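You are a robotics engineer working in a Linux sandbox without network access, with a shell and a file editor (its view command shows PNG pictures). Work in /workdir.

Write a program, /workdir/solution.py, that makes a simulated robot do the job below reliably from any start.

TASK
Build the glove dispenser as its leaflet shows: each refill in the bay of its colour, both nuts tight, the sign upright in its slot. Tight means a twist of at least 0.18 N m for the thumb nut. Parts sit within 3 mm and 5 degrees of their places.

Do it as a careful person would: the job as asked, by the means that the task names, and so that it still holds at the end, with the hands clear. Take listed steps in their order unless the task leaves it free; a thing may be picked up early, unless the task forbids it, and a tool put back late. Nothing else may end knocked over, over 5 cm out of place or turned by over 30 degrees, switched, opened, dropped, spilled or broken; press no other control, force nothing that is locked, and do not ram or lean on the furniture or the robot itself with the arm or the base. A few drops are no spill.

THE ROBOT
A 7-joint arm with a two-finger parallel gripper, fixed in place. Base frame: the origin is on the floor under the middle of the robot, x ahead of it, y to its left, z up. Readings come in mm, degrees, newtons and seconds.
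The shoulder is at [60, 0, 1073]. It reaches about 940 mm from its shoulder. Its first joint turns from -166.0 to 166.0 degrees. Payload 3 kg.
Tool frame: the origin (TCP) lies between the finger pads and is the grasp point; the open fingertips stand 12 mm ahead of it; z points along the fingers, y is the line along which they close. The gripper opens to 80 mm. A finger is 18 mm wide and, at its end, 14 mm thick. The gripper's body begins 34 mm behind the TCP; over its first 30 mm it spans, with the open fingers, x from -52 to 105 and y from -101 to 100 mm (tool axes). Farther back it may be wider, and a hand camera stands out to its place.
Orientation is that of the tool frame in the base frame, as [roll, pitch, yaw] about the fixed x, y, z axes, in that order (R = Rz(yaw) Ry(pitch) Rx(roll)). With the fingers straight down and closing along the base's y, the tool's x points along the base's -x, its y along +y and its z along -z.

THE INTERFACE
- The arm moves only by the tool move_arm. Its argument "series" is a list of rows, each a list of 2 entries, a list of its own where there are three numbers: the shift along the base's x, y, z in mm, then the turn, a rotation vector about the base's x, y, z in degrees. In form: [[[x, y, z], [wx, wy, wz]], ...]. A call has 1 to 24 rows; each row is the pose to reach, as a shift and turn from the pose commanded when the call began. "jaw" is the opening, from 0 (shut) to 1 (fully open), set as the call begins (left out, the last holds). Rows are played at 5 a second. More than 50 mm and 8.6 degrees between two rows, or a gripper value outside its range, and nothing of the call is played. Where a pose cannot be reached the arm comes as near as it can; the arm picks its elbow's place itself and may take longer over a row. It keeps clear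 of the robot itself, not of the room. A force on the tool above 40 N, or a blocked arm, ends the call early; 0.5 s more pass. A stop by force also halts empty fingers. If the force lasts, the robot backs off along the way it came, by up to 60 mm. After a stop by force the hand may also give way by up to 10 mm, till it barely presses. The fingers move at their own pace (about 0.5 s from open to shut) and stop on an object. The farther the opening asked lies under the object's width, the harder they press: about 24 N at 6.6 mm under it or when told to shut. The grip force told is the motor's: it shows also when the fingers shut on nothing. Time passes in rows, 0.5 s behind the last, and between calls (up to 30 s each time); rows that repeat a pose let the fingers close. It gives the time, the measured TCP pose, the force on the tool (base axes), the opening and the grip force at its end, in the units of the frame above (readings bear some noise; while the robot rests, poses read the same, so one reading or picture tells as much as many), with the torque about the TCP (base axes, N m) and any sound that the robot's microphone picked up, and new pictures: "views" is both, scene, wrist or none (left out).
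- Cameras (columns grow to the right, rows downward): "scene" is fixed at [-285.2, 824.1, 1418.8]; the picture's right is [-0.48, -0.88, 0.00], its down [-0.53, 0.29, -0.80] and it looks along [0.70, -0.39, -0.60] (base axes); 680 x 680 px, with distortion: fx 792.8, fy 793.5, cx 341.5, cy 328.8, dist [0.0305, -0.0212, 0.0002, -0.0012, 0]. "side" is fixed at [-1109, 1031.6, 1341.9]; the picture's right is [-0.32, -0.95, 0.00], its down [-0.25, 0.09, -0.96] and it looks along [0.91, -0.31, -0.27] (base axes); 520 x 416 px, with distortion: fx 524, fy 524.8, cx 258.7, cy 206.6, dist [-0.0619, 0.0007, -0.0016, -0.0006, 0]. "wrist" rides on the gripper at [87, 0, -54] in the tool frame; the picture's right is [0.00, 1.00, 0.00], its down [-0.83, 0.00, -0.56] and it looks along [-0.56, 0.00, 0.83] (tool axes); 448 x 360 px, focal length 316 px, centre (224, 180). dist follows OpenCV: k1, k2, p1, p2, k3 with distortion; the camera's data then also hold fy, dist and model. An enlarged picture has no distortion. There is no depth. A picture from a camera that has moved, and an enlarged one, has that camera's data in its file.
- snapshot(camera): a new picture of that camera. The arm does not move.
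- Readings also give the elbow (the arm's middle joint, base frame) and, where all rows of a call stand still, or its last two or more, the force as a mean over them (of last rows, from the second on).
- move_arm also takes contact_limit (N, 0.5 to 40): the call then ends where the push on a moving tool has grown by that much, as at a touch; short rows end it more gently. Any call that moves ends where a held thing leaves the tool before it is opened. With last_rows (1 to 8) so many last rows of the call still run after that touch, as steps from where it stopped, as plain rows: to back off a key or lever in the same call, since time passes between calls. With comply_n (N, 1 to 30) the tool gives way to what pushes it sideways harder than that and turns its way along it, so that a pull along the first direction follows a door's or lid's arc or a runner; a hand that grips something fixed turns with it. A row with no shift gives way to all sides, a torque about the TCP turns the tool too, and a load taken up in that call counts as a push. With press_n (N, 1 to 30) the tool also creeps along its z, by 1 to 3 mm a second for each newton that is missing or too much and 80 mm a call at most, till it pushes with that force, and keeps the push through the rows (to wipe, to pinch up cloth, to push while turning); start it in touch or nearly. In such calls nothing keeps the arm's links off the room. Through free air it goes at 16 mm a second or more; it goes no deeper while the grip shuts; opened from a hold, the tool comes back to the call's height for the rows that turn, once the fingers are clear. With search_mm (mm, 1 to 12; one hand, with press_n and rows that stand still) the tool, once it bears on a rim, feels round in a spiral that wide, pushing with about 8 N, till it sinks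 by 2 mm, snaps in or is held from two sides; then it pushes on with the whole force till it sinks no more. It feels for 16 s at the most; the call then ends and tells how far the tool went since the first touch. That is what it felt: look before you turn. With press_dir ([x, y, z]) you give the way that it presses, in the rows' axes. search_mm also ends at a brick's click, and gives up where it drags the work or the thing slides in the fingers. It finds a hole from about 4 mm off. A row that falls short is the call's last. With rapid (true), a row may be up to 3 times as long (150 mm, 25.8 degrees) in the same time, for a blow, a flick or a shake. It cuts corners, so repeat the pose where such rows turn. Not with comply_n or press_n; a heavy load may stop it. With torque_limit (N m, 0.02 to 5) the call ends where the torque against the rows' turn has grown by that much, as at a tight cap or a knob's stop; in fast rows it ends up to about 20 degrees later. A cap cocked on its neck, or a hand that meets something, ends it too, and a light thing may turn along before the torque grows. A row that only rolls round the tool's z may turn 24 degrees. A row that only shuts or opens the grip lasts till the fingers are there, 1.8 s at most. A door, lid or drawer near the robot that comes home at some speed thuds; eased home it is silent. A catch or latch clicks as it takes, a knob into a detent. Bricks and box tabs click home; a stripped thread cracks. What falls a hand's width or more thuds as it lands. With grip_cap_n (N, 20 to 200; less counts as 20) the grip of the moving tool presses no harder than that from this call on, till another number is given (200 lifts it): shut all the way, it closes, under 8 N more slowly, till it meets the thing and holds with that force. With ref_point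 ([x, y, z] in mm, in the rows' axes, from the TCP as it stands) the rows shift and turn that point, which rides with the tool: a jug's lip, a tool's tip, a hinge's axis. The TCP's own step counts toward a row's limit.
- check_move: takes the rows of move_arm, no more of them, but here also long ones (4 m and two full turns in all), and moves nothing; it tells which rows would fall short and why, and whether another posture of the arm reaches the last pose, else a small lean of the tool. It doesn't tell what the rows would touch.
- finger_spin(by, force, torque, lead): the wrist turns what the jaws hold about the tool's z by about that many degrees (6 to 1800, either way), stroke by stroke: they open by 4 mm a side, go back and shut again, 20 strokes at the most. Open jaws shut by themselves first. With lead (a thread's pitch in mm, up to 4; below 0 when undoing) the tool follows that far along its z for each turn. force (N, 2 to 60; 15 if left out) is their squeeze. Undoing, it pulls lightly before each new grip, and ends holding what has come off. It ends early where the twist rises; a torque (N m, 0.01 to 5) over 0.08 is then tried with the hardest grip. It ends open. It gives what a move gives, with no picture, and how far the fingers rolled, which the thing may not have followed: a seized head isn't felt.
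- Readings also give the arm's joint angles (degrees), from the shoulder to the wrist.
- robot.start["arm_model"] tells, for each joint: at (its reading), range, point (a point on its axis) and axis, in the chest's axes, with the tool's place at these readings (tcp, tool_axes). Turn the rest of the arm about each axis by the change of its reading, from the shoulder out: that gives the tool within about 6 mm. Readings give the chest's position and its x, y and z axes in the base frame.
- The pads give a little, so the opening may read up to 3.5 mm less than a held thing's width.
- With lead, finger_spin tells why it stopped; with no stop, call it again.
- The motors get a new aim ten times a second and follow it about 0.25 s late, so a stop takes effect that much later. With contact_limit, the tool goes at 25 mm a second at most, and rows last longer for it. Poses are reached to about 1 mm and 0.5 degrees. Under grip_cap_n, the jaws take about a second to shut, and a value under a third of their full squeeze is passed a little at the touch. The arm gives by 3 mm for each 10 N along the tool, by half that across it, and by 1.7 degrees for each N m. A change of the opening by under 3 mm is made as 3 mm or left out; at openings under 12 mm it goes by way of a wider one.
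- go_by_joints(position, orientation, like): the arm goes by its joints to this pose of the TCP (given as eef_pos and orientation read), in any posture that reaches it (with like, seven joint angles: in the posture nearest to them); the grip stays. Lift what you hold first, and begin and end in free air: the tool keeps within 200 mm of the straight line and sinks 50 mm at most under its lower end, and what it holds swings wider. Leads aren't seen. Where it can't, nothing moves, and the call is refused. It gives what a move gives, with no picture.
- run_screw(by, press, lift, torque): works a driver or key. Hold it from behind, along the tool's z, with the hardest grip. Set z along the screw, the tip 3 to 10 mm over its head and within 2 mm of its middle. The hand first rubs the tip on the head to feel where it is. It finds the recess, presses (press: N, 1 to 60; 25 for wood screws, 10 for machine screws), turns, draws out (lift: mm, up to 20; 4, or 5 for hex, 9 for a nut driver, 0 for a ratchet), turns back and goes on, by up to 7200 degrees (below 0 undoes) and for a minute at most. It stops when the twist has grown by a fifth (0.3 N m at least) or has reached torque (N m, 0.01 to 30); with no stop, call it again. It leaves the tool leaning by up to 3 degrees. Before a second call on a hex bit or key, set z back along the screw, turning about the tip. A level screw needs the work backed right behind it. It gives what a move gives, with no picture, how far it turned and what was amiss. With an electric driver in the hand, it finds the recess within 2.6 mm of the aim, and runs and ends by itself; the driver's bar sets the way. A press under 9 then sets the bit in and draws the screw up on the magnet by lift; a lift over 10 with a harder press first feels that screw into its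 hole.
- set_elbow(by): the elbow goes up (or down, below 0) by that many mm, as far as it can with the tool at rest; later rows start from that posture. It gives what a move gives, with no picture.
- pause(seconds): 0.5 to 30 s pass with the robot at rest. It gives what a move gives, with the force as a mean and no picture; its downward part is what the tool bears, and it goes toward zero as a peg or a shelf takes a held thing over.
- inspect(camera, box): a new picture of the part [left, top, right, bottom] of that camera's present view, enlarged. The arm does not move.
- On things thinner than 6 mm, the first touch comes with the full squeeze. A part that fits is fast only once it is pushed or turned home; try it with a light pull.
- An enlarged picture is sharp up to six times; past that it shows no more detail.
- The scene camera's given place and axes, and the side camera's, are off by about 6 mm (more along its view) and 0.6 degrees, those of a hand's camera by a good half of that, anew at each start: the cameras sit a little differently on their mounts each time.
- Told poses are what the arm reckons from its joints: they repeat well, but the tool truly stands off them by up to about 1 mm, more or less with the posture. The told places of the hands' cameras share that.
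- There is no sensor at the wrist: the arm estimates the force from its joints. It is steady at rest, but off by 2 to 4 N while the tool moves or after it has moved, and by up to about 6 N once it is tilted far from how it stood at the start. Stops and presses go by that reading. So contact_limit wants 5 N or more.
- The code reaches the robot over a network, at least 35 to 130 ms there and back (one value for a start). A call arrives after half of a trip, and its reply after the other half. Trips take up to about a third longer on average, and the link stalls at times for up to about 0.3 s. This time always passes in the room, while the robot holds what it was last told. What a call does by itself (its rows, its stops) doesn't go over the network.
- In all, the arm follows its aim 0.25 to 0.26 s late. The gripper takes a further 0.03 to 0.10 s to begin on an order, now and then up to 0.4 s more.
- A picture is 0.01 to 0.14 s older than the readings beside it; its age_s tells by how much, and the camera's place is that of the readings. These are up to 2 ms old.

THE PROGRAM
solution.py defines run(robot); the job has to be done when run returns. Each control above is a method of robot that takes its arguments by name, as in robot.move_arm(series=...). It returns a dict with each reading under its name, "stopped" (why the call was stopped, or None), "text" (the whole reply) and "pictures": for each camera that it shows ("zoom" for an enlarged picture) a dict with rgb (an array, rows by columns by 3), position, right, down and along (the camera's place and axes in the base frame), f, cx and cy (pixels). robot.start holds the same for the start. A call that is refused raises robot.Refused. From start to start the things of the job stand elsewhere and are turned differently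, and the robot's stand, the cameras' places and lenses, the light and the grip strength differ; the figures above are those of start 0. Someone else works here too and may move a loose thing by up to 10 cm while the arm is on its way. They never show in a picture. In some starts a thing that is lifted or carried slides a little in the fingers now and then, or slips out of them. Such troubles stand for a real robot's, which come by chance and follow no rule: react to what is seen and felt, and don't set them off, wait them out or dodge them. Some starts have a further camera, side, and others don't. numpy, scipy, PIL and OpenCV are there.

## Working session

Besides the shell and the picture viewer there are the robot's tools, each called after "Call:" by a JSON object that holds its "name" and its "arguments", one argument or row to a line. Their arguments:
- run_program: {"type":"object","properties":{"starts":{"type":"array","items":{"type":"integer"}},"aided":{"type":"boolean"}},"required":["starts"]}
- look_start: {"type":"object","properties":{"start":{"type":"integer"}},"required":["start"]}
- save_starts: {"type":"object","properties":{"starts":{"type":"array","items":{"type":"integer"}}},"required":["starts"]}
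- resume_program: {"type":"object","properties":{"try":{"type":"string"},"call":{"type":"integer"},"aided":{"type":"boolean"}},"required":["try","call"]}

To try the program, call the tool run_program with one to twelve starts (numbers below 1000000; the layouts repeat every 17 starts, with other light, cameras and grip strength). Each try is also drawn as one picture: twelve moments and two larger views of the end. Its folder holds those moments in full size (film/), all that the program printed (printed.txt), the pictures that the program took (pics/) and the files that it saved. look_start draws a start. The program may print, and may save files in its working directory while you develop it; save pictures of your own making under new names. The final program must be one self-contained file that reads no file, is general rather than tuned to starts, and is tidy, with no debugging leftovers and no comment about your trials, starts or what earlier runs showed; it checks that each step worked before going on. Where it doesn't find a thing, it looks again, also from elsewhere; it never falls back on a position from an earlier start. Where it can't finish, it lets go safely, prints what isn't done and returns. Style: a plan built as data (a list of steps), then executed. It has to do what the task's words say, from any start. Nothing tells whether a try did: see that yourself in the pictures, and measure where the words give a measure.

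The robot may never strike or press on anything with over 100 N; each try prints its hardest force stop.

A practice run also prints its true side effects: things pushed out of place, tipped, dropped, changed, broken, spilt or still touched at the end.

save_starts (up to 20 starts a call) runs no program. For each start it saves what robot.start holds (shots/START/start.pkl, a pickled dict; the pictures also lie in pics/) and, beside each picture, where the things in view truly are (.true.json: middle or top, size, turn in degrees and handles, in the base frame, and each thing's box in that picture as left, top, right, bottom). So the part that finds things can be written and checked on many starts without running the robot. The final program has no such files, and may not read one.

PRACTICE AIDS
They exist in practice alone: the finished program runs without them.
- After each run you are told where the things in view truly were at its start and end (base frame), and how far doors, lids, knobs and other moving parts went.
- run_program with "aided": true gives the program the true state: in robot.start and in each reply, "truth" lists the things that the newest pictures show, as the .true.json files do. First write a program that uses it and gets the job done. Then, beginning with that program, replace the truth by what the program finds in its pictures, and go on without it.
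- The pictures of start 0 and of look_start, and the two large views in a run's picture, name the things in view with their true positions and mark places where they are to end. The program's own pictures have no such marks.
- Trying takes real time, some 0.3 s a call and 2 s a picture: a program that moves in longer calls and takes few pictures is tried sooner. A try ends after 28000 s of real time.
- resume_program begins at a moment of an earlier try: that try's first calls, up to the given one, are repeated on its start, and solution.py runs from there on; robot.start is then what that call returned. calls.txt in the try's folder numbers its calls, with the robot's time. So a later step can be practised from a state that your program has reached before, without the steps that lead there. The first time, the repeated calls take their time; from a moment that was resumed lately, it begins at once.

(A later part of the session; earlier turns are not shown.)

```bash
cd /workdir && cat dev/src/h_plan.py dev/dbg.py dev/inj.py dev/build.py dev/ed.py
```

```text
# ---------------------------------------------------------------- the plan

ATTEMPTS = 8


@dataclass(frozen=True)
class Step:
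    action: str     # a method of Builder
    thing: str

    def __str__(self):
        return f"{self.action} the {self.thing}"


PLAN = [
    Step("find", "base"),
    Step("calibrate", "hand camera"),
    Step("find", "parts"),
    Step("fit", "left cheek"),
    Step("fit", "right cheek"),
    Step("fit", "blue refill"),
    Step("fit", "green refill"),
    Step("fit", "orange refill"),
    Step("fit", "keeper bar"),
    Step("fit", "left thumb nut"),
    Step("tighten", "left thumb nut"),
    Step("fit", "right thumb nut"),
    Step("tighten", "right thumb nut"),
    Step("fit", "sign"),
    Step("steady", "sign"),
    Step("check", "dispenser"),
    Step("withdraw", "hand"),
]


def carry_out(builder, step):
    """Attempt a step until it works. Gives the last trouble if it never does, or else None."""
    trouble = None
    for _ in range(ATTEMPTS):
        try:
            if trouble:
                builder.recover(trouble)
            getattr(builder, step.action)(step.thing)
            return None
        except Trouble as new:
            trouble = new
    return trouble


def run(robot):
    builder = Builder(robot)
    for number, step in enumerate(PLAN):
        if trouble := carry_out(builder, step):
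            builder.give_up()
            print(f"Could not {step}: {trouble}.")
            print("Not done:", "; ".join(map(str, PLAN[number:])))
            return
    print("The dispenser is built.")
import sys, pickle, traceback, time as _time
np.set_printoptions(precision=2, suppress=True, linewidth=220)
LOG = []; STATES = {}; CUR = {}
class Spy:
    def __init__(self, robot):
        self._r = robot; self.start = robot.start; self.Refused = robot.Refused; self.n = 0; self.truth = {}; CUR["spy"] = self
    def __getattr__(self, name):
        def call(**kw):
            r = getattr(self._r, name)(**kw); self.n += 1
            if name == "check_move": print(f"  #{self.n} CHECK {len(kw['series'])}", r["text"].split("truth")[0][:130].replace("\n", " "))
            if r.get("truth"): CUR["truth"] = r["truth"]
            for t in r.get("truth") or []:
                if not all(k in t for k in ("centre", "yaw", "tilt")): continue
                old = self.truth.setdefault(t["name"], [])
                if not any(np.linalg.norm(np.subtract(t["centre"], o["centre"])) < 1.9 and abs(wrap(t["yaw"] - o["yaw"])) < 1.9 and abs(t["tilt"] - o["tilt"]) < 1.9 for o in old):
                    old.append(t); print("   TRUE", t["name"], t["centre"], t["yaw"], t["tilt"])
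            if "eef_pos" in r and name not in ("snapshot", "inspect"):
                o = {k: (round(float(v), 2) if isinstance(v, float) else v) for k, v in kw.items() if k != "series"}
                s = kw.get("series")
                print(f"  #{self.n} t{r['time_s']:.0f} {name[:6]} {len(s) if s else ''} {s[-1] if s else ''} {o or ''} -> {r['eef_pos']} F{r['contact_force']} g{r['finger_gap']}/{r['finger_force']} q{[round(q) for q in r['joint angles']]} {r['stopped'] or ''}")
                if r["stopped"] or name not in ("move_arm", "pause") or "sound" in r["text"] or "hear" in r["text"]: print("     TEXT", " | ".join(l for l in r["text"].splitlines() if not l.startswith(("time_s", "eef_pos", "orient", "contact_f", "finger_g", "finger_f", "joint", "elbow", "chest", "truth"))))
            return r
        return call
_fit_shape = fit_shape
def overlay(pic, shape, pose, boxes):
    k = 1.4
    im = cv2.resize((255 * (np.clip(pic.image[..., ::-1], 0, 255) / 255.) ** .7).astype(np.uint8), None, fx=k, fy=k, interpolation=cv2.INTER_CUBIC)
    m = Matches(pic, shape, pose, boxes, 0.6)
    if m.count:
        for u, ok in zip(pic.project(carry(pose, m.local))[0], m.near * m.firmness):
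            cv2.circle(im, tuple((((u + .5) * k - .5) * 8).astype(int).tolist()), 7, (0, 255, 0) if ok > .5 else (0, 0, 255), -1, cv2.LINE_AA, 3)
    return im
def fit_shape(pictures, shape, guess, slack, boxes=(), *a, **kw):
    f = _fit_shape(pictures, shape, guess, slack, boxes, *a, **kw); CUR["fits"] = CUR.get("fits", 0) + 1
    who = sys._getframe(1).f_code.co_name
    if who in ("refine_base",): show(f, who, 1, pictures, shape, guess, boxes)
    return f
def show(f, who, tries, pictures, shape, guess, boxes):
    n = len(LOG); LOG.append(0)
    print(f" FIT{n} {who} x{tries} sup {f.support:.2f} col {f.colour:.2f} seen {f.seen:.2f} moved {to_twist(inverse(guess) @ f.pose)} at {f.pose[:3, 3]} yaw {bearing(f.pose[:3, 0]):.2f} pics {[getattr(p, 'n', None) for p in pictures]}")
    if who != "spot_fallen" or f.support > 0.55: cv2.imwrite(f"fit{n:03d}.jpg", np.hstack([overlay(p, shape, f.pose, boxes) for p in pictures]))
    be = CUR["builder"].bench
    STATES[n] = dict(who=who, pics=[(getattr(p, "n", None), p.camera, p.fingers) for p in pictures], tool=be.arm.pose, gap=be.arm.gap, mount=be.mount, base=be.base, colours=be.colours, seat=CUR["builder"].seat,
                     parts=[(p.kind.name, p.pose, p.last, p.grip, p.seat) for p in be.parts], homes=[p.home for p in be.parts], guess=guess, result=f.pose, truth=CUR.get('truth'))
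_best_fit = best_fit
def best_fit(pictures, shape, guesses, slack, boxes, *a, **kw):
    CUR["fits"] = 0
    f = _best_fit(pictures, shape, guesses, slack, boxes, *a, **kw)
    who = sys._getframe(1).f_code.co_name
    show(f, "spot_fallen" if who == "<listcomp>" else who, CUR["fits"] - 1, pictures, shape, guesses[0], boxes)
    return f
_picture = Bench.picture
def _numbered(self, data):
    p = _picture(self, data); p.n = CUR["spy"].n; return p
Bench.picture = _numbered
_init = Builder.__init__
def _binit(self, robot):
    _init(self, robot); CUR["builder"] = self
Builder.__init__ = _binit
def _trace(cls, name):
    fn = getattr(cls, name)
    def w(self, *a, **k):
        if name not in ("plan_grasp", "off_seat", "spot_base", "seen_in_seat"): print(f"> {name}", *[x if isinstance(x, str) else x.name if isinstance(x, Kind) else x.kind.name for x in a if isinstance(x, (Kind, Part, str))])
        try:
            r = fn(self, *a, **k)
        except Trouble as e:
            if not hasattr(e, "told"): print(f"! {name}: {type(e).__name__} {e}"); e.told = 1
            raise
        if name == "plan_grasp": print(f" GRASP {a[0].kind.name} cost {r.cost:.2f}", "" if r.tool is None else f"gap {r.gap} grip {to_twist(inverse(r.grip))[:3]} pitch {np.degrees(np.arccos(min(1,-r.tool[2,2]))):.0f} posture {np.array(self.arm.posture(r.tool))} {np.array(self.arm.posture(self.bench.base @ r.seat @ inverse(r.grip)))}")
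        if name == "spot_fallen": print(" FALLEN", None if a[0].pose is None else (a[0].pose[:3, 3], a[0].pose[2, :3]))
        if name == "plan_turn": print(f" TURN cost {r[0].cost:.2f} gap {r[0].gap} at {inverse(r[0].grip)[:3, 3]} tool z {r[0].tool[:3, 2]} x {r[0].tool[:3, 0]} then z {(r[1] @ inverse(r[0].grip))[:3, 2]} rest {r[1][:3, 3]} up {r[1][2, :3]}")
        if name == "off_seat": print(" OFF", r)
        if name == "spot_base": print(" SPOT", r and (round(r.support, 2), round(r.seen, 2), r.pose[:3, 3], round(bearing(r.pose[:3, 0]), 2)))
        if name == "seen_in_seat": print(" SEAT", a[0].kind.name, r)
        if name in ("follow_nut", "stands_fast"): print(" HEIGHT", name, r)
        if name == "confirm": print(" CONFIRM", None if a[0].pose is None else a[0].pose[:3, 3])
        if name == "calibrate" and cls is Bench: print(" MOUNT", to_twist(self.mount), "BASE", self.base[:3, 3], bearing(self.base[:3, 0]))
        if name == "survey": print(" PARTS", [(p.kind.name, None if p.pose is None else np.round(p.pose[:3, 3], 1).tolist()) for p in self.parts if p.seat is None])
        return r
    setattr(cls, name, w)
for _n in "spot_fallen find_base follow_base calibrate confirm spot_base seen_in_seat check_seat check_all survey".split(): _trace(Bench, _n)
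for _n in "plan_turn stand_up set_down plan_grasp surround take line_up tip_in feel_round straighten insert off_seat let_go put_back steady gauge fit follow_nut run_down stands_fast tighten withdraw recover give_up".split(): _trace(Builder, _n)
_run = run
def run(robot):
    print("wall", _time.strftime("%H:%M:%S"))
    try:
        _run(Spy(robot))
    except Exception:
        print(traceback.format_exc()[-700:])
    pickle.dump(STATES, open("states.pkl", "wb"))
    print("cpu", _time.process_time(), "wall", _time.strftime("%H:%M:%S")); print(("\u200b" * 1) + " " * 2600)
_line_up = Builder.line_up
def line_up(self):
    if "rng" not in CUR:
        rng = CUR["rng"] = np.random.default_rng(int(abs(np.sum(CUR["spy"].start["pictures"]["wrist"]["rgb"]))))
        CUR["drops"] = {rng.choice([0, 1]), rng.choice([2, 3, 4]), rng.choice([5, 5, 6, 7])}
    rng, arm, bench = CUR["rng"], self.arm, self.bench
    n = sum(p.seat is not None for p in bench.parts)
    if n in CUR["drops"]:
        CUR["drops"].discard(n)
        goal = self.over_seat(CARRY - carry(self.seat, bench.held.kind.foot)[2])
        poses = arm.path(at_height(arm.pose, goal[2, 3]), goal, 5, 2)
        share = rng.uniform(0.0, 1.0); pose = poses[int(share * len(poses))]
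        a = rng.uniform(0, 2 * np.pi); tilt = rng.uniform(3, 22)
        pose = pose @ turn([np.cos(a), 0.4 * np.sin(a), 0], tilt)
        print("> INJECT", bench.held.kind.name, round(share, 2), round(tilt))
        bench.travel(pose); arm.set_jaws(80); arm.set_jaws(0)
        raise Trouble("injected drop")
    return _line_up(self)
Builder.line_up = line_up
import sys,glob
parts=sorted(glob.glob('/workdir/dev/src/*.py'))
src=''.join(open(p).read() for p in parts)
for extra in sys.argv[1:]: src+='\n\n'+open(extra).read()
open('/workdir/solution.py','w').write(src)
open('/workdir/dev/sol.py','w').write(''.join(open(p).read() for p in parts))
D,K,B,G,H,V,S,A=[f'/workdir/dev/src/{n}.py' for n in ('d_arm','e_kit','f_bench','g_build','h_plan','c_vision','b_shapes','a_geometry')]
def sub(path, old, new):
    s=open(path).read()
    assert s.count(old)==1, (path, old, s.count(old))
    open(path,'w').write(s.replace(old,new))
def between(path, a, b, new):
    s=open(path).read(); i=s.index(a); j=s.index(b,i) if b else len(s)
    open(path,'w').write(s[:i]+new+s[j:])
```

```bash
cd /workdir && cat dev/ov.sh dev/lg2.sh && dev/ov.sh 031 6 | cut -c1-200 | head -120
```

```text
#!/bin/bash
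for d in /workdir/runs/$1_start*; do echo "== $(basename $d): $(grep -v '^\s*$' $d/printed.txt | sed 's/  */ /g' | grep -E '^!|^> (feel|straighten|put_back|give|follow_base|INJECT|stand_up)|Could|built|Error|CONFIRM None|FALLEN None|passed its limit.*$' | grep -v TEXT | sed 's/^ #\([0-9]*\) .*passed its limit.*/STOP#\1/; s/Trouble //; s/; the commanded.*//' | cut -c1-90 | uniq -c | sed 's/^ *1 //; s/^ *//' | head -${2:-14} | tr '\n' '|')"; done
#!/bin/bash
# lg2.sh run pattern before after [occurrence]
grep -v '^\s*$' /workdir/runs/$1/printed.txt | grep -v ' pause ' | grep -v "TEXT wrist_torque: [^|]*$" | sed 's/  */ /g; s/; the commanded.*//' > /tmp/lg2.txt
n=$(grep -n -E "$2" /tmp/lg2.txt | sed -n "${5:-1}p" | cut -d: -f1)
sed -n "$((n-$3>0?n-$3:1)),$((n+$4))p" /tmp/lg2.txt | cut -c1-${W:-200}
== 031_start47: The dispenser is built.|
== 031_start48: The dispenser is built.|
== 031_start49: ! line_up: stopped in row 5: the held thing left the tool|FALLEN None|> stand_up keeper bar|! plan_turn: no way to stand the keeper bar up|2  FALLEN None|> stand_up keeper bar|
== 031_start50: > straighten|! line_up: BaseMoved the base is not where it was|> follow_base|The dispenser is built.|
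== 031_start51: ! line_up: stopped in row 5: the held thing left the tool|! take: stopped in row 5: the held thing left the tool|! surround: the green refill is not where it was|> straighten|! insert:
== 031_start52: The dispenser is built.|
== 031_start53: > straighten|! surround: the thumb nut is not where it was|The dispenser is built.|
== 031_start54: The dispenser is built.|
== 031_start55: > straighten|> feel_round|! insert: the cheek does not go into its place|> straighten|The dispenser is built.|
== 031_start56: ! surround: the orange refill is not where it was|The dispenser is built.|
== 031_start60: The dispenser is built.|
== 031_start70: STOP#438|! surround: stopped in row 4: the force on the tool passed its limit at 74 N (the readings|7 ! survey: nowhere to be seen: sign|> give_up|Could not fit the right thumb nut: no
```

```bash
cd /workdir && cat dev/sg3.py && cat dev/hist.py && cat dev/sgstat.py && ls dev runs | head -150
```

```text
from hist import *
def true_sign(r):
    for l in r.log:
        m=re.match(r'\s+TRUE gloves sign \[(.*?)\] (\S+) (\S+)',l)
        if m: return shift(*np.array(m[1].split(','),float))@turn(Z,float(m[2])+90)
def survey_pics(r):
    i=next(i for i,l in enumerate(r.log) if l.startswith('> survey')); j=next(i for i,l in enumerate(r.log) if l.startswith(' PARTS'))
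    ns=[int(m[1]) for l in r.log[i:j] if (m:=re.match(r'\s+#(\d+)',l))]
    return [n for n in sorted(r.files) if ns[0]<=n<=ns[-1]+1]
def picture(r,be,n):
    p=Picture(r.data(n),be.mount); p.fingers=placed(finger_boxes(80),p.told@inverse(be.lens)); return p
if __name__=='__main__':
  ims=[]
  for name in sys.argv[1:]:
    r=Run(name); k=min(k for k,s in r.states.items() if s['who']=='see_loose'); b=r.builder(k); be=b.bench; T=true_sign(r)
    got=be.sign.pose
    for n in survey_pics(r):
        p=picture(r,be,n)
        f=fit_shape([p],SIGN.shape,got,(10,10,2,.5,.5,10),[],(0.6,)); g=fit_shape([p],SIGN.shape,T,(10,10,2,.5,.5,10),[])
        print(name,n,'got',round(f.support,2),round(f.seen,2),to_twist(inverse(T)@f.pose)[:3],'true',round(g.support,2),round(g.seen,2),to_twist(inverse(T)@g.pose)[:3])
        if f.seen>.6 and f.support>.7 and len(ims)<2*len(sys.argv[1:]):
            c=(p.project(T[:3,3])[0]*3).astype(int)
            for pose in (f.pose,g.pose):
                im=cv2.copyMakeBorder(overlay(p,SIGN.shape,pose,[],3),300,300,300,300,cv2.BORDER_CONSTANT); ims.append(im[c[1]:c[1]+600,c[0]+150:c[0]+450])
            break
  cv2.imwrite('/workdir/v/a.png',np.hstack(ims))
import sys,glob,json,re,pickle; sys.path.insert(0,'/workdir/dev')
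import sol
from sol import *
np.set_printoptions(precision=2,suppress=True,linewidth=200)
class Run:
    def __init__(s,name):
        s.dir=f'/workdir/runs/{name}'; s.states=pickle.load(open(s.dir+'/states.pkl','rb'))
        calls=[int(l.split()[0]) for l in open(s.dir+'/calls.txt') if 'snapshot' in l or 'inspect' in l]
        files=sorted((f for f in glob.glob(s.dir+'/pics/*.png') if '/000_' not in f),key=lambda f:int(f.split('/')[-1].split('_')[0]))
        s.files=dict(zip(calls,files)); s.log=open(s.dir+'/printed.txt').read().splitlines()
        s.info={}; cur=''; phase=''; true={}
        for l in s.log:
            if l.startswith('> fit '): cur=l[6:]
            if l.startswith('> '): phase=l[2:].split()[0]
            m=re.match(r'\s+TRUE (.*?) \[(.*?)\] (\S+) (\S+)',l)
            if m: true[m[1]]=(np.array(m[2].split(','),float),float(m[3]),float(m[4]))
            m=re.match(r' FIT(\d+) ',l)
            if m: s.info[int(m[1])]=dict(cur=cur,phase=phase,true=dict(true),line=l)
    def data(s,n):
        f=s.files[n]; d=json.load(open(f[:-3]+'json')); d['rgb']=cv2.imread(f)[...,::-1].copy(); return d
    def pics(s,k):
        out=[]
        for n,cam,fing in s.states[k]['pics']:
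            p=Picture(s.data(n),fingers=fing); p.camera=cam; out.append(p)
        return out
    def builder(s,k):
        st=s.states[k]; start=pickle.load(open('/workdir/shots/0/start.pkl','rb'))
        b=Builder(type('R',(),dict(start=start))()); be=b.bench
        b.arm.pose=st['tool']; b.arm.gap=st['gap']; be.mount=st['mount']; be.base=st['base']; be.colours=st['colours']; be.base_shape=base_shape(be.colours); b.seat=st['seat']
        free=list(be.parts)
        for (n,pose,last,grip,seat),h in zip(st['parts'],st.get('homes',[None]*9)):
            p=next(p for p in free if p.kind.name==n); free.remove(p); p.pose,p.last,p.grip,p.seat,p.home=pose,last,grip,seat,(pose if h is None else h)
        return b
def overlay(pic, shape, pose, boxes, k=1.4):
    im = cv2.resize((255 * (np.clip(pic.image[..., ::-1], 0, 255) / 255.) ** .7).astype(np.uint8), None, fx=k, fy=k, interpolation=cv2.INTER_CUBIC)
    m = Matches(pic, shape, pose, boxes, 0.6)
    if m.count:
        for u, ok in zip(pic.project(carry(pose, m.local))[0], m.near * m.firmness):
            cv2.circle(im, tuple((((u + .5) * k - .5) * 8).astype(int).tolist()), 7, (0, 255, 0) if ok > .5 else (0, 0, 255), -1, cv2.LINE_AA, 3)
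    return im
import glob,re,numpy as np
out=[]
for d in sorted(glob.glob('/workdir/runs/0[23][0-9]_start*')):
    num=d.split('/')[-1][:3]
    if num in ('029','030') or num<'025': continue
    L=open(d+'/printed.txt').read().splitlines(); true={}; prev=None; call=0
    for i,l in enumerate(L):
        m=re.match(r'\s+TRUE (.*?) \[(.*?)\] (\S+) (\S+)',l)
        if m: true.setdefault(m[1],[]).append(np.array(m[2].split(','),float))
        m=re.match(r'\s+#(\d+)',l)
        if m: call=int(m[1])
        if l.startswith(' PARTS'):
            P=eval(l[7:])
            for nm,p in P:
                if p is None: continue
                key={'sign':'gloves sign','cheek':'side cheek'}.get(nm,nm.replace(' refill',' glove refill'))
                if key not in true: continue
                e=min((np.array(p)-t for t in true[key]),key=np.linalg.norm)
                if (d,nm,tuple(p)) not in [o[:3] for o in out]: out.append((d,nm,tuple(p),e,call))
for nm in sorted({o[1] for o in out}):
    E=np.array([np.linalg.norm(o[3]) for o in out if o[1]==nm]); print(nm,len(E),np.round(np.percentile(E,[50,75,90,95,100]),1))
for o in out:
    if np.linalg.norm(o[3])>4.5 and '027' not in o[0]: print(o[0].split('/')[-1],o[1],o[4],np.round(o[3],1))
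dev:
build.py
cal009.pkl
dbg.py
draw.py
drops.py
e1.py
e_step.py
ed.py
ex1.py
ex2.py
ex_lib.py
fc.py
fm.py
ft1.py
ft2.py
ft3.py
gp.py
gp2.py
hist.py
inj.py
lay.py
lg.sh
lg2.sh
meas.py
meas2.py
meas3.py
mock1.py
mont.py
mv.py
names.py
off.py
ov.sh
probe.py
rect.py
seat2.py
seat3.py
seatstat.py
sg1.py
sg2.py
sg3.py
sgstat.py
slides.py
sol.py
src
src_022
src_024
src_025
src_026
src_027
src_028
src_031
stat.py
t1.py
tq1.py
tq2.py
v1.py
v2.py
v3.py
v4.py
v5.py
v6.py
v7.py
v8.py
v9.py

runs:
002_start6
003_start6
004_start6
005_start6
006_start3
007_start3
008_start3
009_start0
009_start1
009_start2
009_start3
009_start4
009_start5
009_start7
009_start8
009_start9
010_start0
011_start0
012_start0
013_start0
014_start0
015_start0
016_start0
017_start0
018_start0
019_start0
020_start0
021_start1
021_start2
021_start3
022_start1
022_start2
022_start3
022_start4
022_start5
022_start6
022_start7
022_start8
023_start10
023_start11
023_start12
023_start13
023_start14
023_start15
023_start16
023_start18
023_start19
023_start20
023_start21
023_start9
024_start10
024_start12
024_start9
025_start11
025_start12
025_start13
025_start14
025_start15
025_start16
025_start18
025_start19
025_start20
025_start21
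025_start22
025_start9
026_start23
026_start24
026_start25
026_start26
026_start27
026_start28
026_start29
026_start30
026_start31
026_start32
026_start33
026_start34
027_start0
027_start1
027_start10
027_start11
027_start2
027_start3
```

```bash
cd /workdir && W=190 dev/lg2.sh 031_start50 '^! line_up' 16 14; echo ------; W=190 dev/lg2.sh 031_start55 '^! insert' 36 30
```

```text
 FIT89 see_loose x1 sup 0.91 col 1.00 seen 0.61 moved [ 0.7 -0.81 0.02 -0.04 -0.14 0.14] at [876.92 197.04 791.29] yaw 116.43 pics [598]
 GRASP sign cost 1.37 gap 22.0 grip [-0. 14. 56.83] pitch 14 posture [ 25.82 -14.43] [102.71 -99.61]
 #599 t915 move_a 3 [[-0.0, 0.6, -26.8], [0.0, -0.2, -0.1]] {'jaw': 0.28} -> [864.0, 191.2, 881.7] F[-0.4, 0.9, -1.7] g22.3/0.0 q[9, 59, 7, 58, -3, 50, -13] 
 FIT90 see_loose x1 sup 0.92 col 1.00 seen 0.70 moved [ 0.36 -0.01 0.02 -0.05 -0.19 0.08] at [876.77 197.37 791.32] yaw 116.51 pics [601]
 #602 t918 move_a 7 [[-0.0, -0.0, -33.7], [0.0, 0.0, 0.0]] {'contact_limit': 7} -> [864.0, 191.4, 847.5] F[-2.1, 0.1, -0.5] g22.3/0.0 q[9, 63, 6, 57, -3, 47, -13] 
> take sign
 #603 t919 move_a 2 [[0.0, 0.0, 0.0], [0.0, 0.0, 0.0]] {'jaw': 0.0} -> [864.5, 190.7, 847.6] F[-1.5, 0.0, -0.2] g4.1/28.3 q[9, 63, 6, 57, -3, 47, -13] 
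 TRUE gloves sign [875.0, 196.0, 817.0] 26.0 0
 #604 t921 move_a 5 [[0.0, 0.0, 25.0], [0.0, 0.0, 0.0]] -> [864.3, 191.1, 872.6] F[-0.7, 2.2, -3.2] g4.1/27.9 q[9, 60, 6, 58, -3, 49, -13] 
> line_up
 TRUE gloves sign [875.0, 197.0, 953.0] 26.0 0
 #605 t923 move_a 6 [[0.0, 0.0, 137.0], [0.0, 0.0, 0.0]] -> [863.9, 191.2, 1009.3] F[-0.6, 0.1, -1.2] g4.1/28.1 q[9, 52, 7, 52, -2, 62, -13] 
 TRUE gloves sign [612.0, 426.0, 954.0] 132.0 0
 #606 t927 move_a 16 [[-244.0, 225.8, 0.2], [-0.2, 0.2, 106.0]] -> [620.5, 416.9, 1010.3] F[-1.2, -0.2, -2.2] g4.1/28.4 q[7, 36, 35, 84, -6, 67, -93] 
 FIT91 see_load x1 sup 0.88 col 0.93 seen 0.47 moved [-0.1 0.35 -0.09 0.37 -0.19 -0.06] at [611.49 426.83 953.56] yaw -137.58 pics [609, 610]
 FIT92 refit_base x9 sup 0.49 col 0.50 seen 0.31 moved [ 0.16 0.55 0.47 -0. -0.01 0.66] at [555.58 377.3 733.27] yaw -47.09 pics [609, 610]
! line_up: BaseMoved the base is not where it was
> recover
 TRUE gloves sign [612.0, 425.0, 959.0] 132.0 0
 #612 t934 move_a 1 [[0.0, 0.0, 5.0], [0.0, 0.0, 0.0]] -> [620.8, 416.4, 1015.2] F[-1.4, 0.2, -4.1] g4.1/29.1 q[7, 35, 35, 83, -6, 68, -94] 
> follow_base
> find_base
 TRUE gloves sign [612.0, 425.0, 971.0] 132.0 0
 #613 t935 move_a 2 [[0.0, 0.0, 12.4], [0.0, 0.0, 0.0]] -> [620.4, 416.4, 1027.0] F[-1.7, 1.4, -3.9] g4.1/28.2 q[7, 35, 35, 82, -6, 69, -94] 
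 TRUE gloves sign [400.0, 84.0, 1018.0] 0.0 14
 #614 t940 move_a 19 [[-218.2, -332.5, 47.3], [-16.0, 7.2, -131.7]] -> [401.9, 84.3, 1075.0] F[-1.1, 2.6, -2.7] g4.1/28.0 q[-14, -39, 25, 151, 17, 66, -1] 
 SPOT None
 TRUE gloves sign [463.0, 305.0, 997.0] 37.0 24
 #616 t944 move_a 7 [[69.9, 227.5, -21.1], [-3.2, 9.7, 37.4]] -> [471.8, 312.1, 1053.4] F[-1.7, 0.7, -2.2] g4.1/28.5 q[-5, 2, 43, 118, -1, 71, 1] 
 SPOT (0.77, np.float64(0.55), array([554.87, 376.12, 731.56]), -47.55)
 TRUE gloves sign [454.0, 298.0, 978.0] 37.0 14
------
 TRUE side cheek [537.0, 607.0, 878.0] 42.0 0
 #70 t102 move_a 3 [[-6.7, 4.6, -43.2], [0.2, 0.4, 0.2]] -> [534.9, 608.9, 902.7] F[0.2, 0.8, -0.8] g17.9/24.9 q[34, 57, 30, 61, -27, 68, -70] 
 FIT5 see_load x1 sup 0.93 col 1.00 seen 0.61 moved [ 0.07 0.07 0.15 -0.01 0.03 -0.06] at [537.15 608.07 877.66] yaw -137.57 pics [72, 73]
 FIT6 refit_base x1 sup 0.91 col 0.86 seen 0.32 moved [-0.11 0.13 0.26 0. 0.01 0.01] at [468.9 521.5 731.91] yaw -137.66 pics [72, 73]
 FIT7 refine_base x1 sup 0.99 col 0.50 seen 0.08 moved [-0. 0.01 0.09 -0. 0. 0. ] at [468.91 521.49 732. ] yaw -137.66 pics [73]
> insert
 TRUE side cheek [549.0, 593.0, 875.0] 42.0 0
 #74 t104 move_a 3 [[12.1, -13.2, -3.1], [0.0, -0.0, -0.1]] -> [547.4, 595.1, 899.8] F[0.7, 0.6, -1.1] g17.9/24.4 q[33, 56, 30, 63, -26, 67, -71] 
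 TRUE side cheek [549.0, 593.0, 870.0] 42.0 0
 #75 t106 move_a 2 [[-0.0, -0.0, -5.0], [0.0, 0.0, 0.0]] -> [547.3, 595.4, 894.7] F[0.7, 0.6, -0.1] g17.9/24.7 q[33, 57, 30, 63, -27, 67, -71] 
 TRUE side cheek [549.0, 593.0, 861.0] 42.0 0
 #76 t107 move_a 5 [[-0.0, -0.0, -9.0], [0.0, 0.0, 0.0]] {'contact_limit': 10} -> [547.2, 595.3, 886.0] F[-0.2, 0.4, -0.7] g17.9/24.8 q[33, 58, 30, 63, -27, 66, -71] 
 OFF [ 0.18 0.39 92.15 -0.01 -0.06 0.09]
 TRUE side cheek [548.0, 594.0, 851.0] 42.0 2
 #77 t109 move_a 22 [[-0.0, -0.0, -86.1], [0.0, 0.0, 0.0]] {'contact_limit': 10} -> [546.0, 596.4, 875.5] F[-2.1, 2.3, -0.6] g17.9/24.9 q[33, 58, 29, 63, -27, 65, -71] stopped in row 6: the 
 TEXT wrist_torque: [0.11, 0.22, -0.02] | stopped in row 6: the force on the tool changed by as much as was asked
 FIT8 see_load x1 sup 0.97 col 1.00 seen 0.61 moved [-0.05 0.6 0.37 1.99 -0.12 0. ] at [548.84 595.08 850.52] yaw -137.67 pics [79]
 OFF [ 0.23 -0.49 81.91 1.68 -0.08 -0.01]
> straighten
 TRUE side cheek [549.0, 593.0, 853.0] 42.0 0
 #80 t111 move_a 3 [[1.0, -1.2, 2.1], [1.3, 1.1, 0.0]] -> [547.3, 595.0, 877.6] F[-0.8, 1.8, -2.1] g17.9/24.9 q[32, 58, 30, 64, -26, 65, -72] 
 #81 t112 move_a 2 [[0.0, 0.0, 0.0], [0.2, -0.1, -0.1]] -> [547.3, 594.9, 877.7] F[-1.1, 1.5, -1.7] g17.9/24.7 q[32, 58, 30, 64, -26, 65, -72] 
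 #82 t113 move_a 2 [[0.0, 0.0, 0.0], [0.2, -0.1, -0.1]] -> [547.7, 595.0, 877.4] F[-1.6, 1.6, -1.7] g17.9/24.7 q[32, 58, 30, 65, -26, 63, -72] 
 #83 t114 move_a 2 [[0.0, 0.0, 0.0], [-0.2, 0.1, -0.0]] -> [547.4, 594.7, 877.4] F[-1.2, 2.2, -1.3] g17.9/25.1 q[32, 58, 30, 64, -26, 64, -72] 
 OFF [ 0.31 0.69 83.84 -0.02 0.02 0.09]
 TRUE side cheek [550.0, 593.0, 851.0] 42.0 1
 #84 t116 move_a 20 [[-0.0, -0.0, -77.8], [0.0, 0.0, 0.0]] {'contact_limit': 15.0} -> [547.7, 595.5, 875.5] F[-1.0, 1.4, -0.4] g17.9/25.0 q[32, 58, 30, 64, -26, 64, -72] stopped in row 5: th
 TEXT wrist_torque: [-0.03, 0.15, 0.07] | stopped in row 5: the force on the tool changed by as much as was asked
 FIT9 see_load x1 sup 0.97 col 1.00 seen 0.60 moved [ 0.03 0.65 0.29 1.09 -0.02 -0.03] at [549.86 593.93 850.95] yaw -137.60 pics [87]
 OFF [ 0.26 1.05 82.33 1.08 -0.11 0.06]
> feel_round
 TRUE side cheek [546.0, 596.0, 844.0] 42.0 10
 #88 t127 move_a 5 [[0.0, 0.0, 0.0], [0.0, 0.0, 0.0]] {'press_n': 10, 'search_mm': 3, 'press_dir': [0, 0, -1]} -> [541.3, 600.2, 868.0] F[-1.1, 0.1, 0.3] g17.9/24.9 q[37, 58, 26, 62, -30, 66
 TEXT mean force: [-2.24, 2.5, 6.38] | wrist_torque: [0.22, 0.11, 0.15] | the tool went since the first touch: [-6.0, 4.8, -7.4] | stopped in row 5: it sank and bears again, or is held from 
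 FIT10 see_load x1 sup 1.00 col 1.00 seen 0.60 moved [-0.27 0.17 0.49 0.66 0.06 0. ] at [546.6 596.88 844.47] yaw -138.13 pics [90]
 OFF [ 0.69 -3.32 75.86 9.73 0.62 -0.52]
! insert: Trouble the cheek does not go into its place
> recover
 TRUE side cheek [546.0, 595.0, 932.0] 42.0 10
 #92 t132 move_a 11 [[0.0, 0.0, 86.8], [0.0, 0.0, 0.0]] -> [541.8, 600.1, 954.9] F[0.2, 0.0, -1.9] g17.9/24.9 q[37, 53, 27, 60, -28, 74, -69] 
> fit left cheek
> line_up
 TRUE side cheek [546.0, 596.0, 921.0] 43.0 0
 #93 t133 move_a 3 [[2.9, -2.5, -9.1], [6.9, 7.1, 0.5]] -> [544.6, 597.5, 945.2] F[-0.3, -0.3, -2.2] g17.9/25.1 q[31, 53, 32, 63, -22, 69, -73] 
 FIT11 see_load x1 sup 0.92 col 1.00 seen 0.60 moved [ 0.28 -0.28 -0.16 0.08 -0.08 0.01] at [546.62 597.23 920.82] yaw -137.51 pics [95, 96]
 FIT12 refit_base x1 sup 0.88 col 0.71 seen 0.37 moved [-0.24 0.65 -0.16 -0.01 0.01 -0.43] at [469.52 521.18 731.85] yaw -138.09 pics [95, 96]
 TRUE side cheek [541.0, 603.0, 878.0] 42.0 0
 #97 t136 move_a 3 [[-5.5, 7.2, -43.3], [-0.0, 0.1, -0.6]] -> [538.8, 604.7, 901.9] F[0.0, -0.5, -1.9] g17.9/24.7 q[32, 56, 30, 64, -23, 65, -72] 
 FIT13 see_load x1 sup 0.95 col 1.00 seen 0.60 moved [-0.33 0.37 -0.04 -0.07 0. 0. ] at [541.41 604.25 877.88] yaw -138.00 pics [100, 101]
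 FIT14 refit_base x1 sup 0.91 col 0.84 seen 0.30 moved [-0.3 0.15 0.03 0.01 0.01 -0.07] at [469.85 521.27 731.88] yaw -138.16 pics [100, 101]
 FIT15 refine_base x1 sup 1.00 col 0.50 seen 0.07 moved [-0.01 0. -0.05 0. 0. 0. ] at [469.85 521.28 731.83] yaw -138.16 pics [101]
> insert
 #102 t140 move_a 2 [[9.4, -10.3, -3.4], [-0.1, -0.0, -0.2]] -> [548.5, 594.8, 898.2] F[0.1, 0.1, -0.7] g17.9/25.5 q[31, 56, 30, 64, -23, 65, -72] 
 #103 t141 move_a 2 [[-0.0, -0.0, -4.3], [0.0, 0.0, 0.0]] -> [548.3, 595.1, 894.6] F[0.1, 0.1, -0.4] g17.9/24.7 q[31, 56, 30, 64, -23, 64, -72] 
 #104 t142 move_a 2 [[0.0, 0.0, 0.0], [-0.0, -0.0, 0.2]] -> [548.3, 595.0, 894.4] F[0.1, -0.1, -0.5] g17.9/25.2 q[31, 56, 30, 64, -23, 64, -72] 
 #105 t143 move_a 2 [[0.0, 0.0, 0.0], [-0.0, -0.0, 0.2]] -> [548.4, 595.0, 894.3] F[0.4, 0.0, -0.6] g17.9/24.8 q[31, 56, 30, 64, -23, 64, -73] 
 #106 t144 move_a 2 [[-0.0, -0.4, -0.0], [0.0, 0.0, 0.0]] -> [548.4, 595.0, 894.2] F[0.3, -0.1, -0.6] g17.9/24.9 q[31, 56, 30, 64, -23, 64, -73] 
 #107 t145 move_a 2 [[-0.0, -0.4, -0.0], [0.0, 0.0, 0.0]] -> [548.2, 594.1, 893.8] F[0.5, -0.3, -1.0] g17.9/24.6 q[31, 56, 30, 65, -23, 64, -73] 
 #108 t146 move_a 5 [[-0.0, -0.0, -9.0], [0.0, 0.0, 0.0]] {'contact_limit': 10} -> [548.6, 593.9, 885.6] F[0.4, 0.2, -1.4] g17.9/25.4 q[31, 57, 30, 65, -23, 64, -73] 
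 OFF [ 0.13 0.51 92.7 -0.06 0.04 0.16]
 #109 t148 move_a 22 [[-0.0, -0.0, -86.7], [0.0, 0.0, 0.0]] {'contact_limit': 10} -> [547.4, 595.3, 874.7] F[-1.8, 1.1, -1.4] g17.9/25.1 q[32, 58, 30, 65, -23, 63, -72] stopped in row 6: the
 TEXT wrist_torque: [0.22, 0.11, 0.02] | stopped in row 6: the force on the tool changed by as much as was asked
 FIT16 see_load x1 sup 0.97 col 1.00 seen 0.59 moved [0.13 0.67 0.26 1.94 0.04 0.01] at [550.28 593.88 850.82] yaw -137.96 pics [112]
 OFF [ 0.47 -0.37 82.34 1.59 -0.21 0.2 ]
> straighten
 #113 t152 move_a 3 [[0.9, -1.1, 2.1], [1.3, 0.9, -0.2]] -> [548.5, 593.7, 876.4] F[-1.0, 1.9, -1.8] g17.9/25.1 q[30, 57, 30, 66, -22, 62, -73] 
 #114 t153 move_a 2 [[0.0, 0.0, 0.0], [0.0, 0.2, 0.1]] -> [548.5, 593.6, 876.5] F[-1.2, 1.6, -1.6] g17.9/25.4 q[30, 57, 30, 66, -22, 62, -73] 
```

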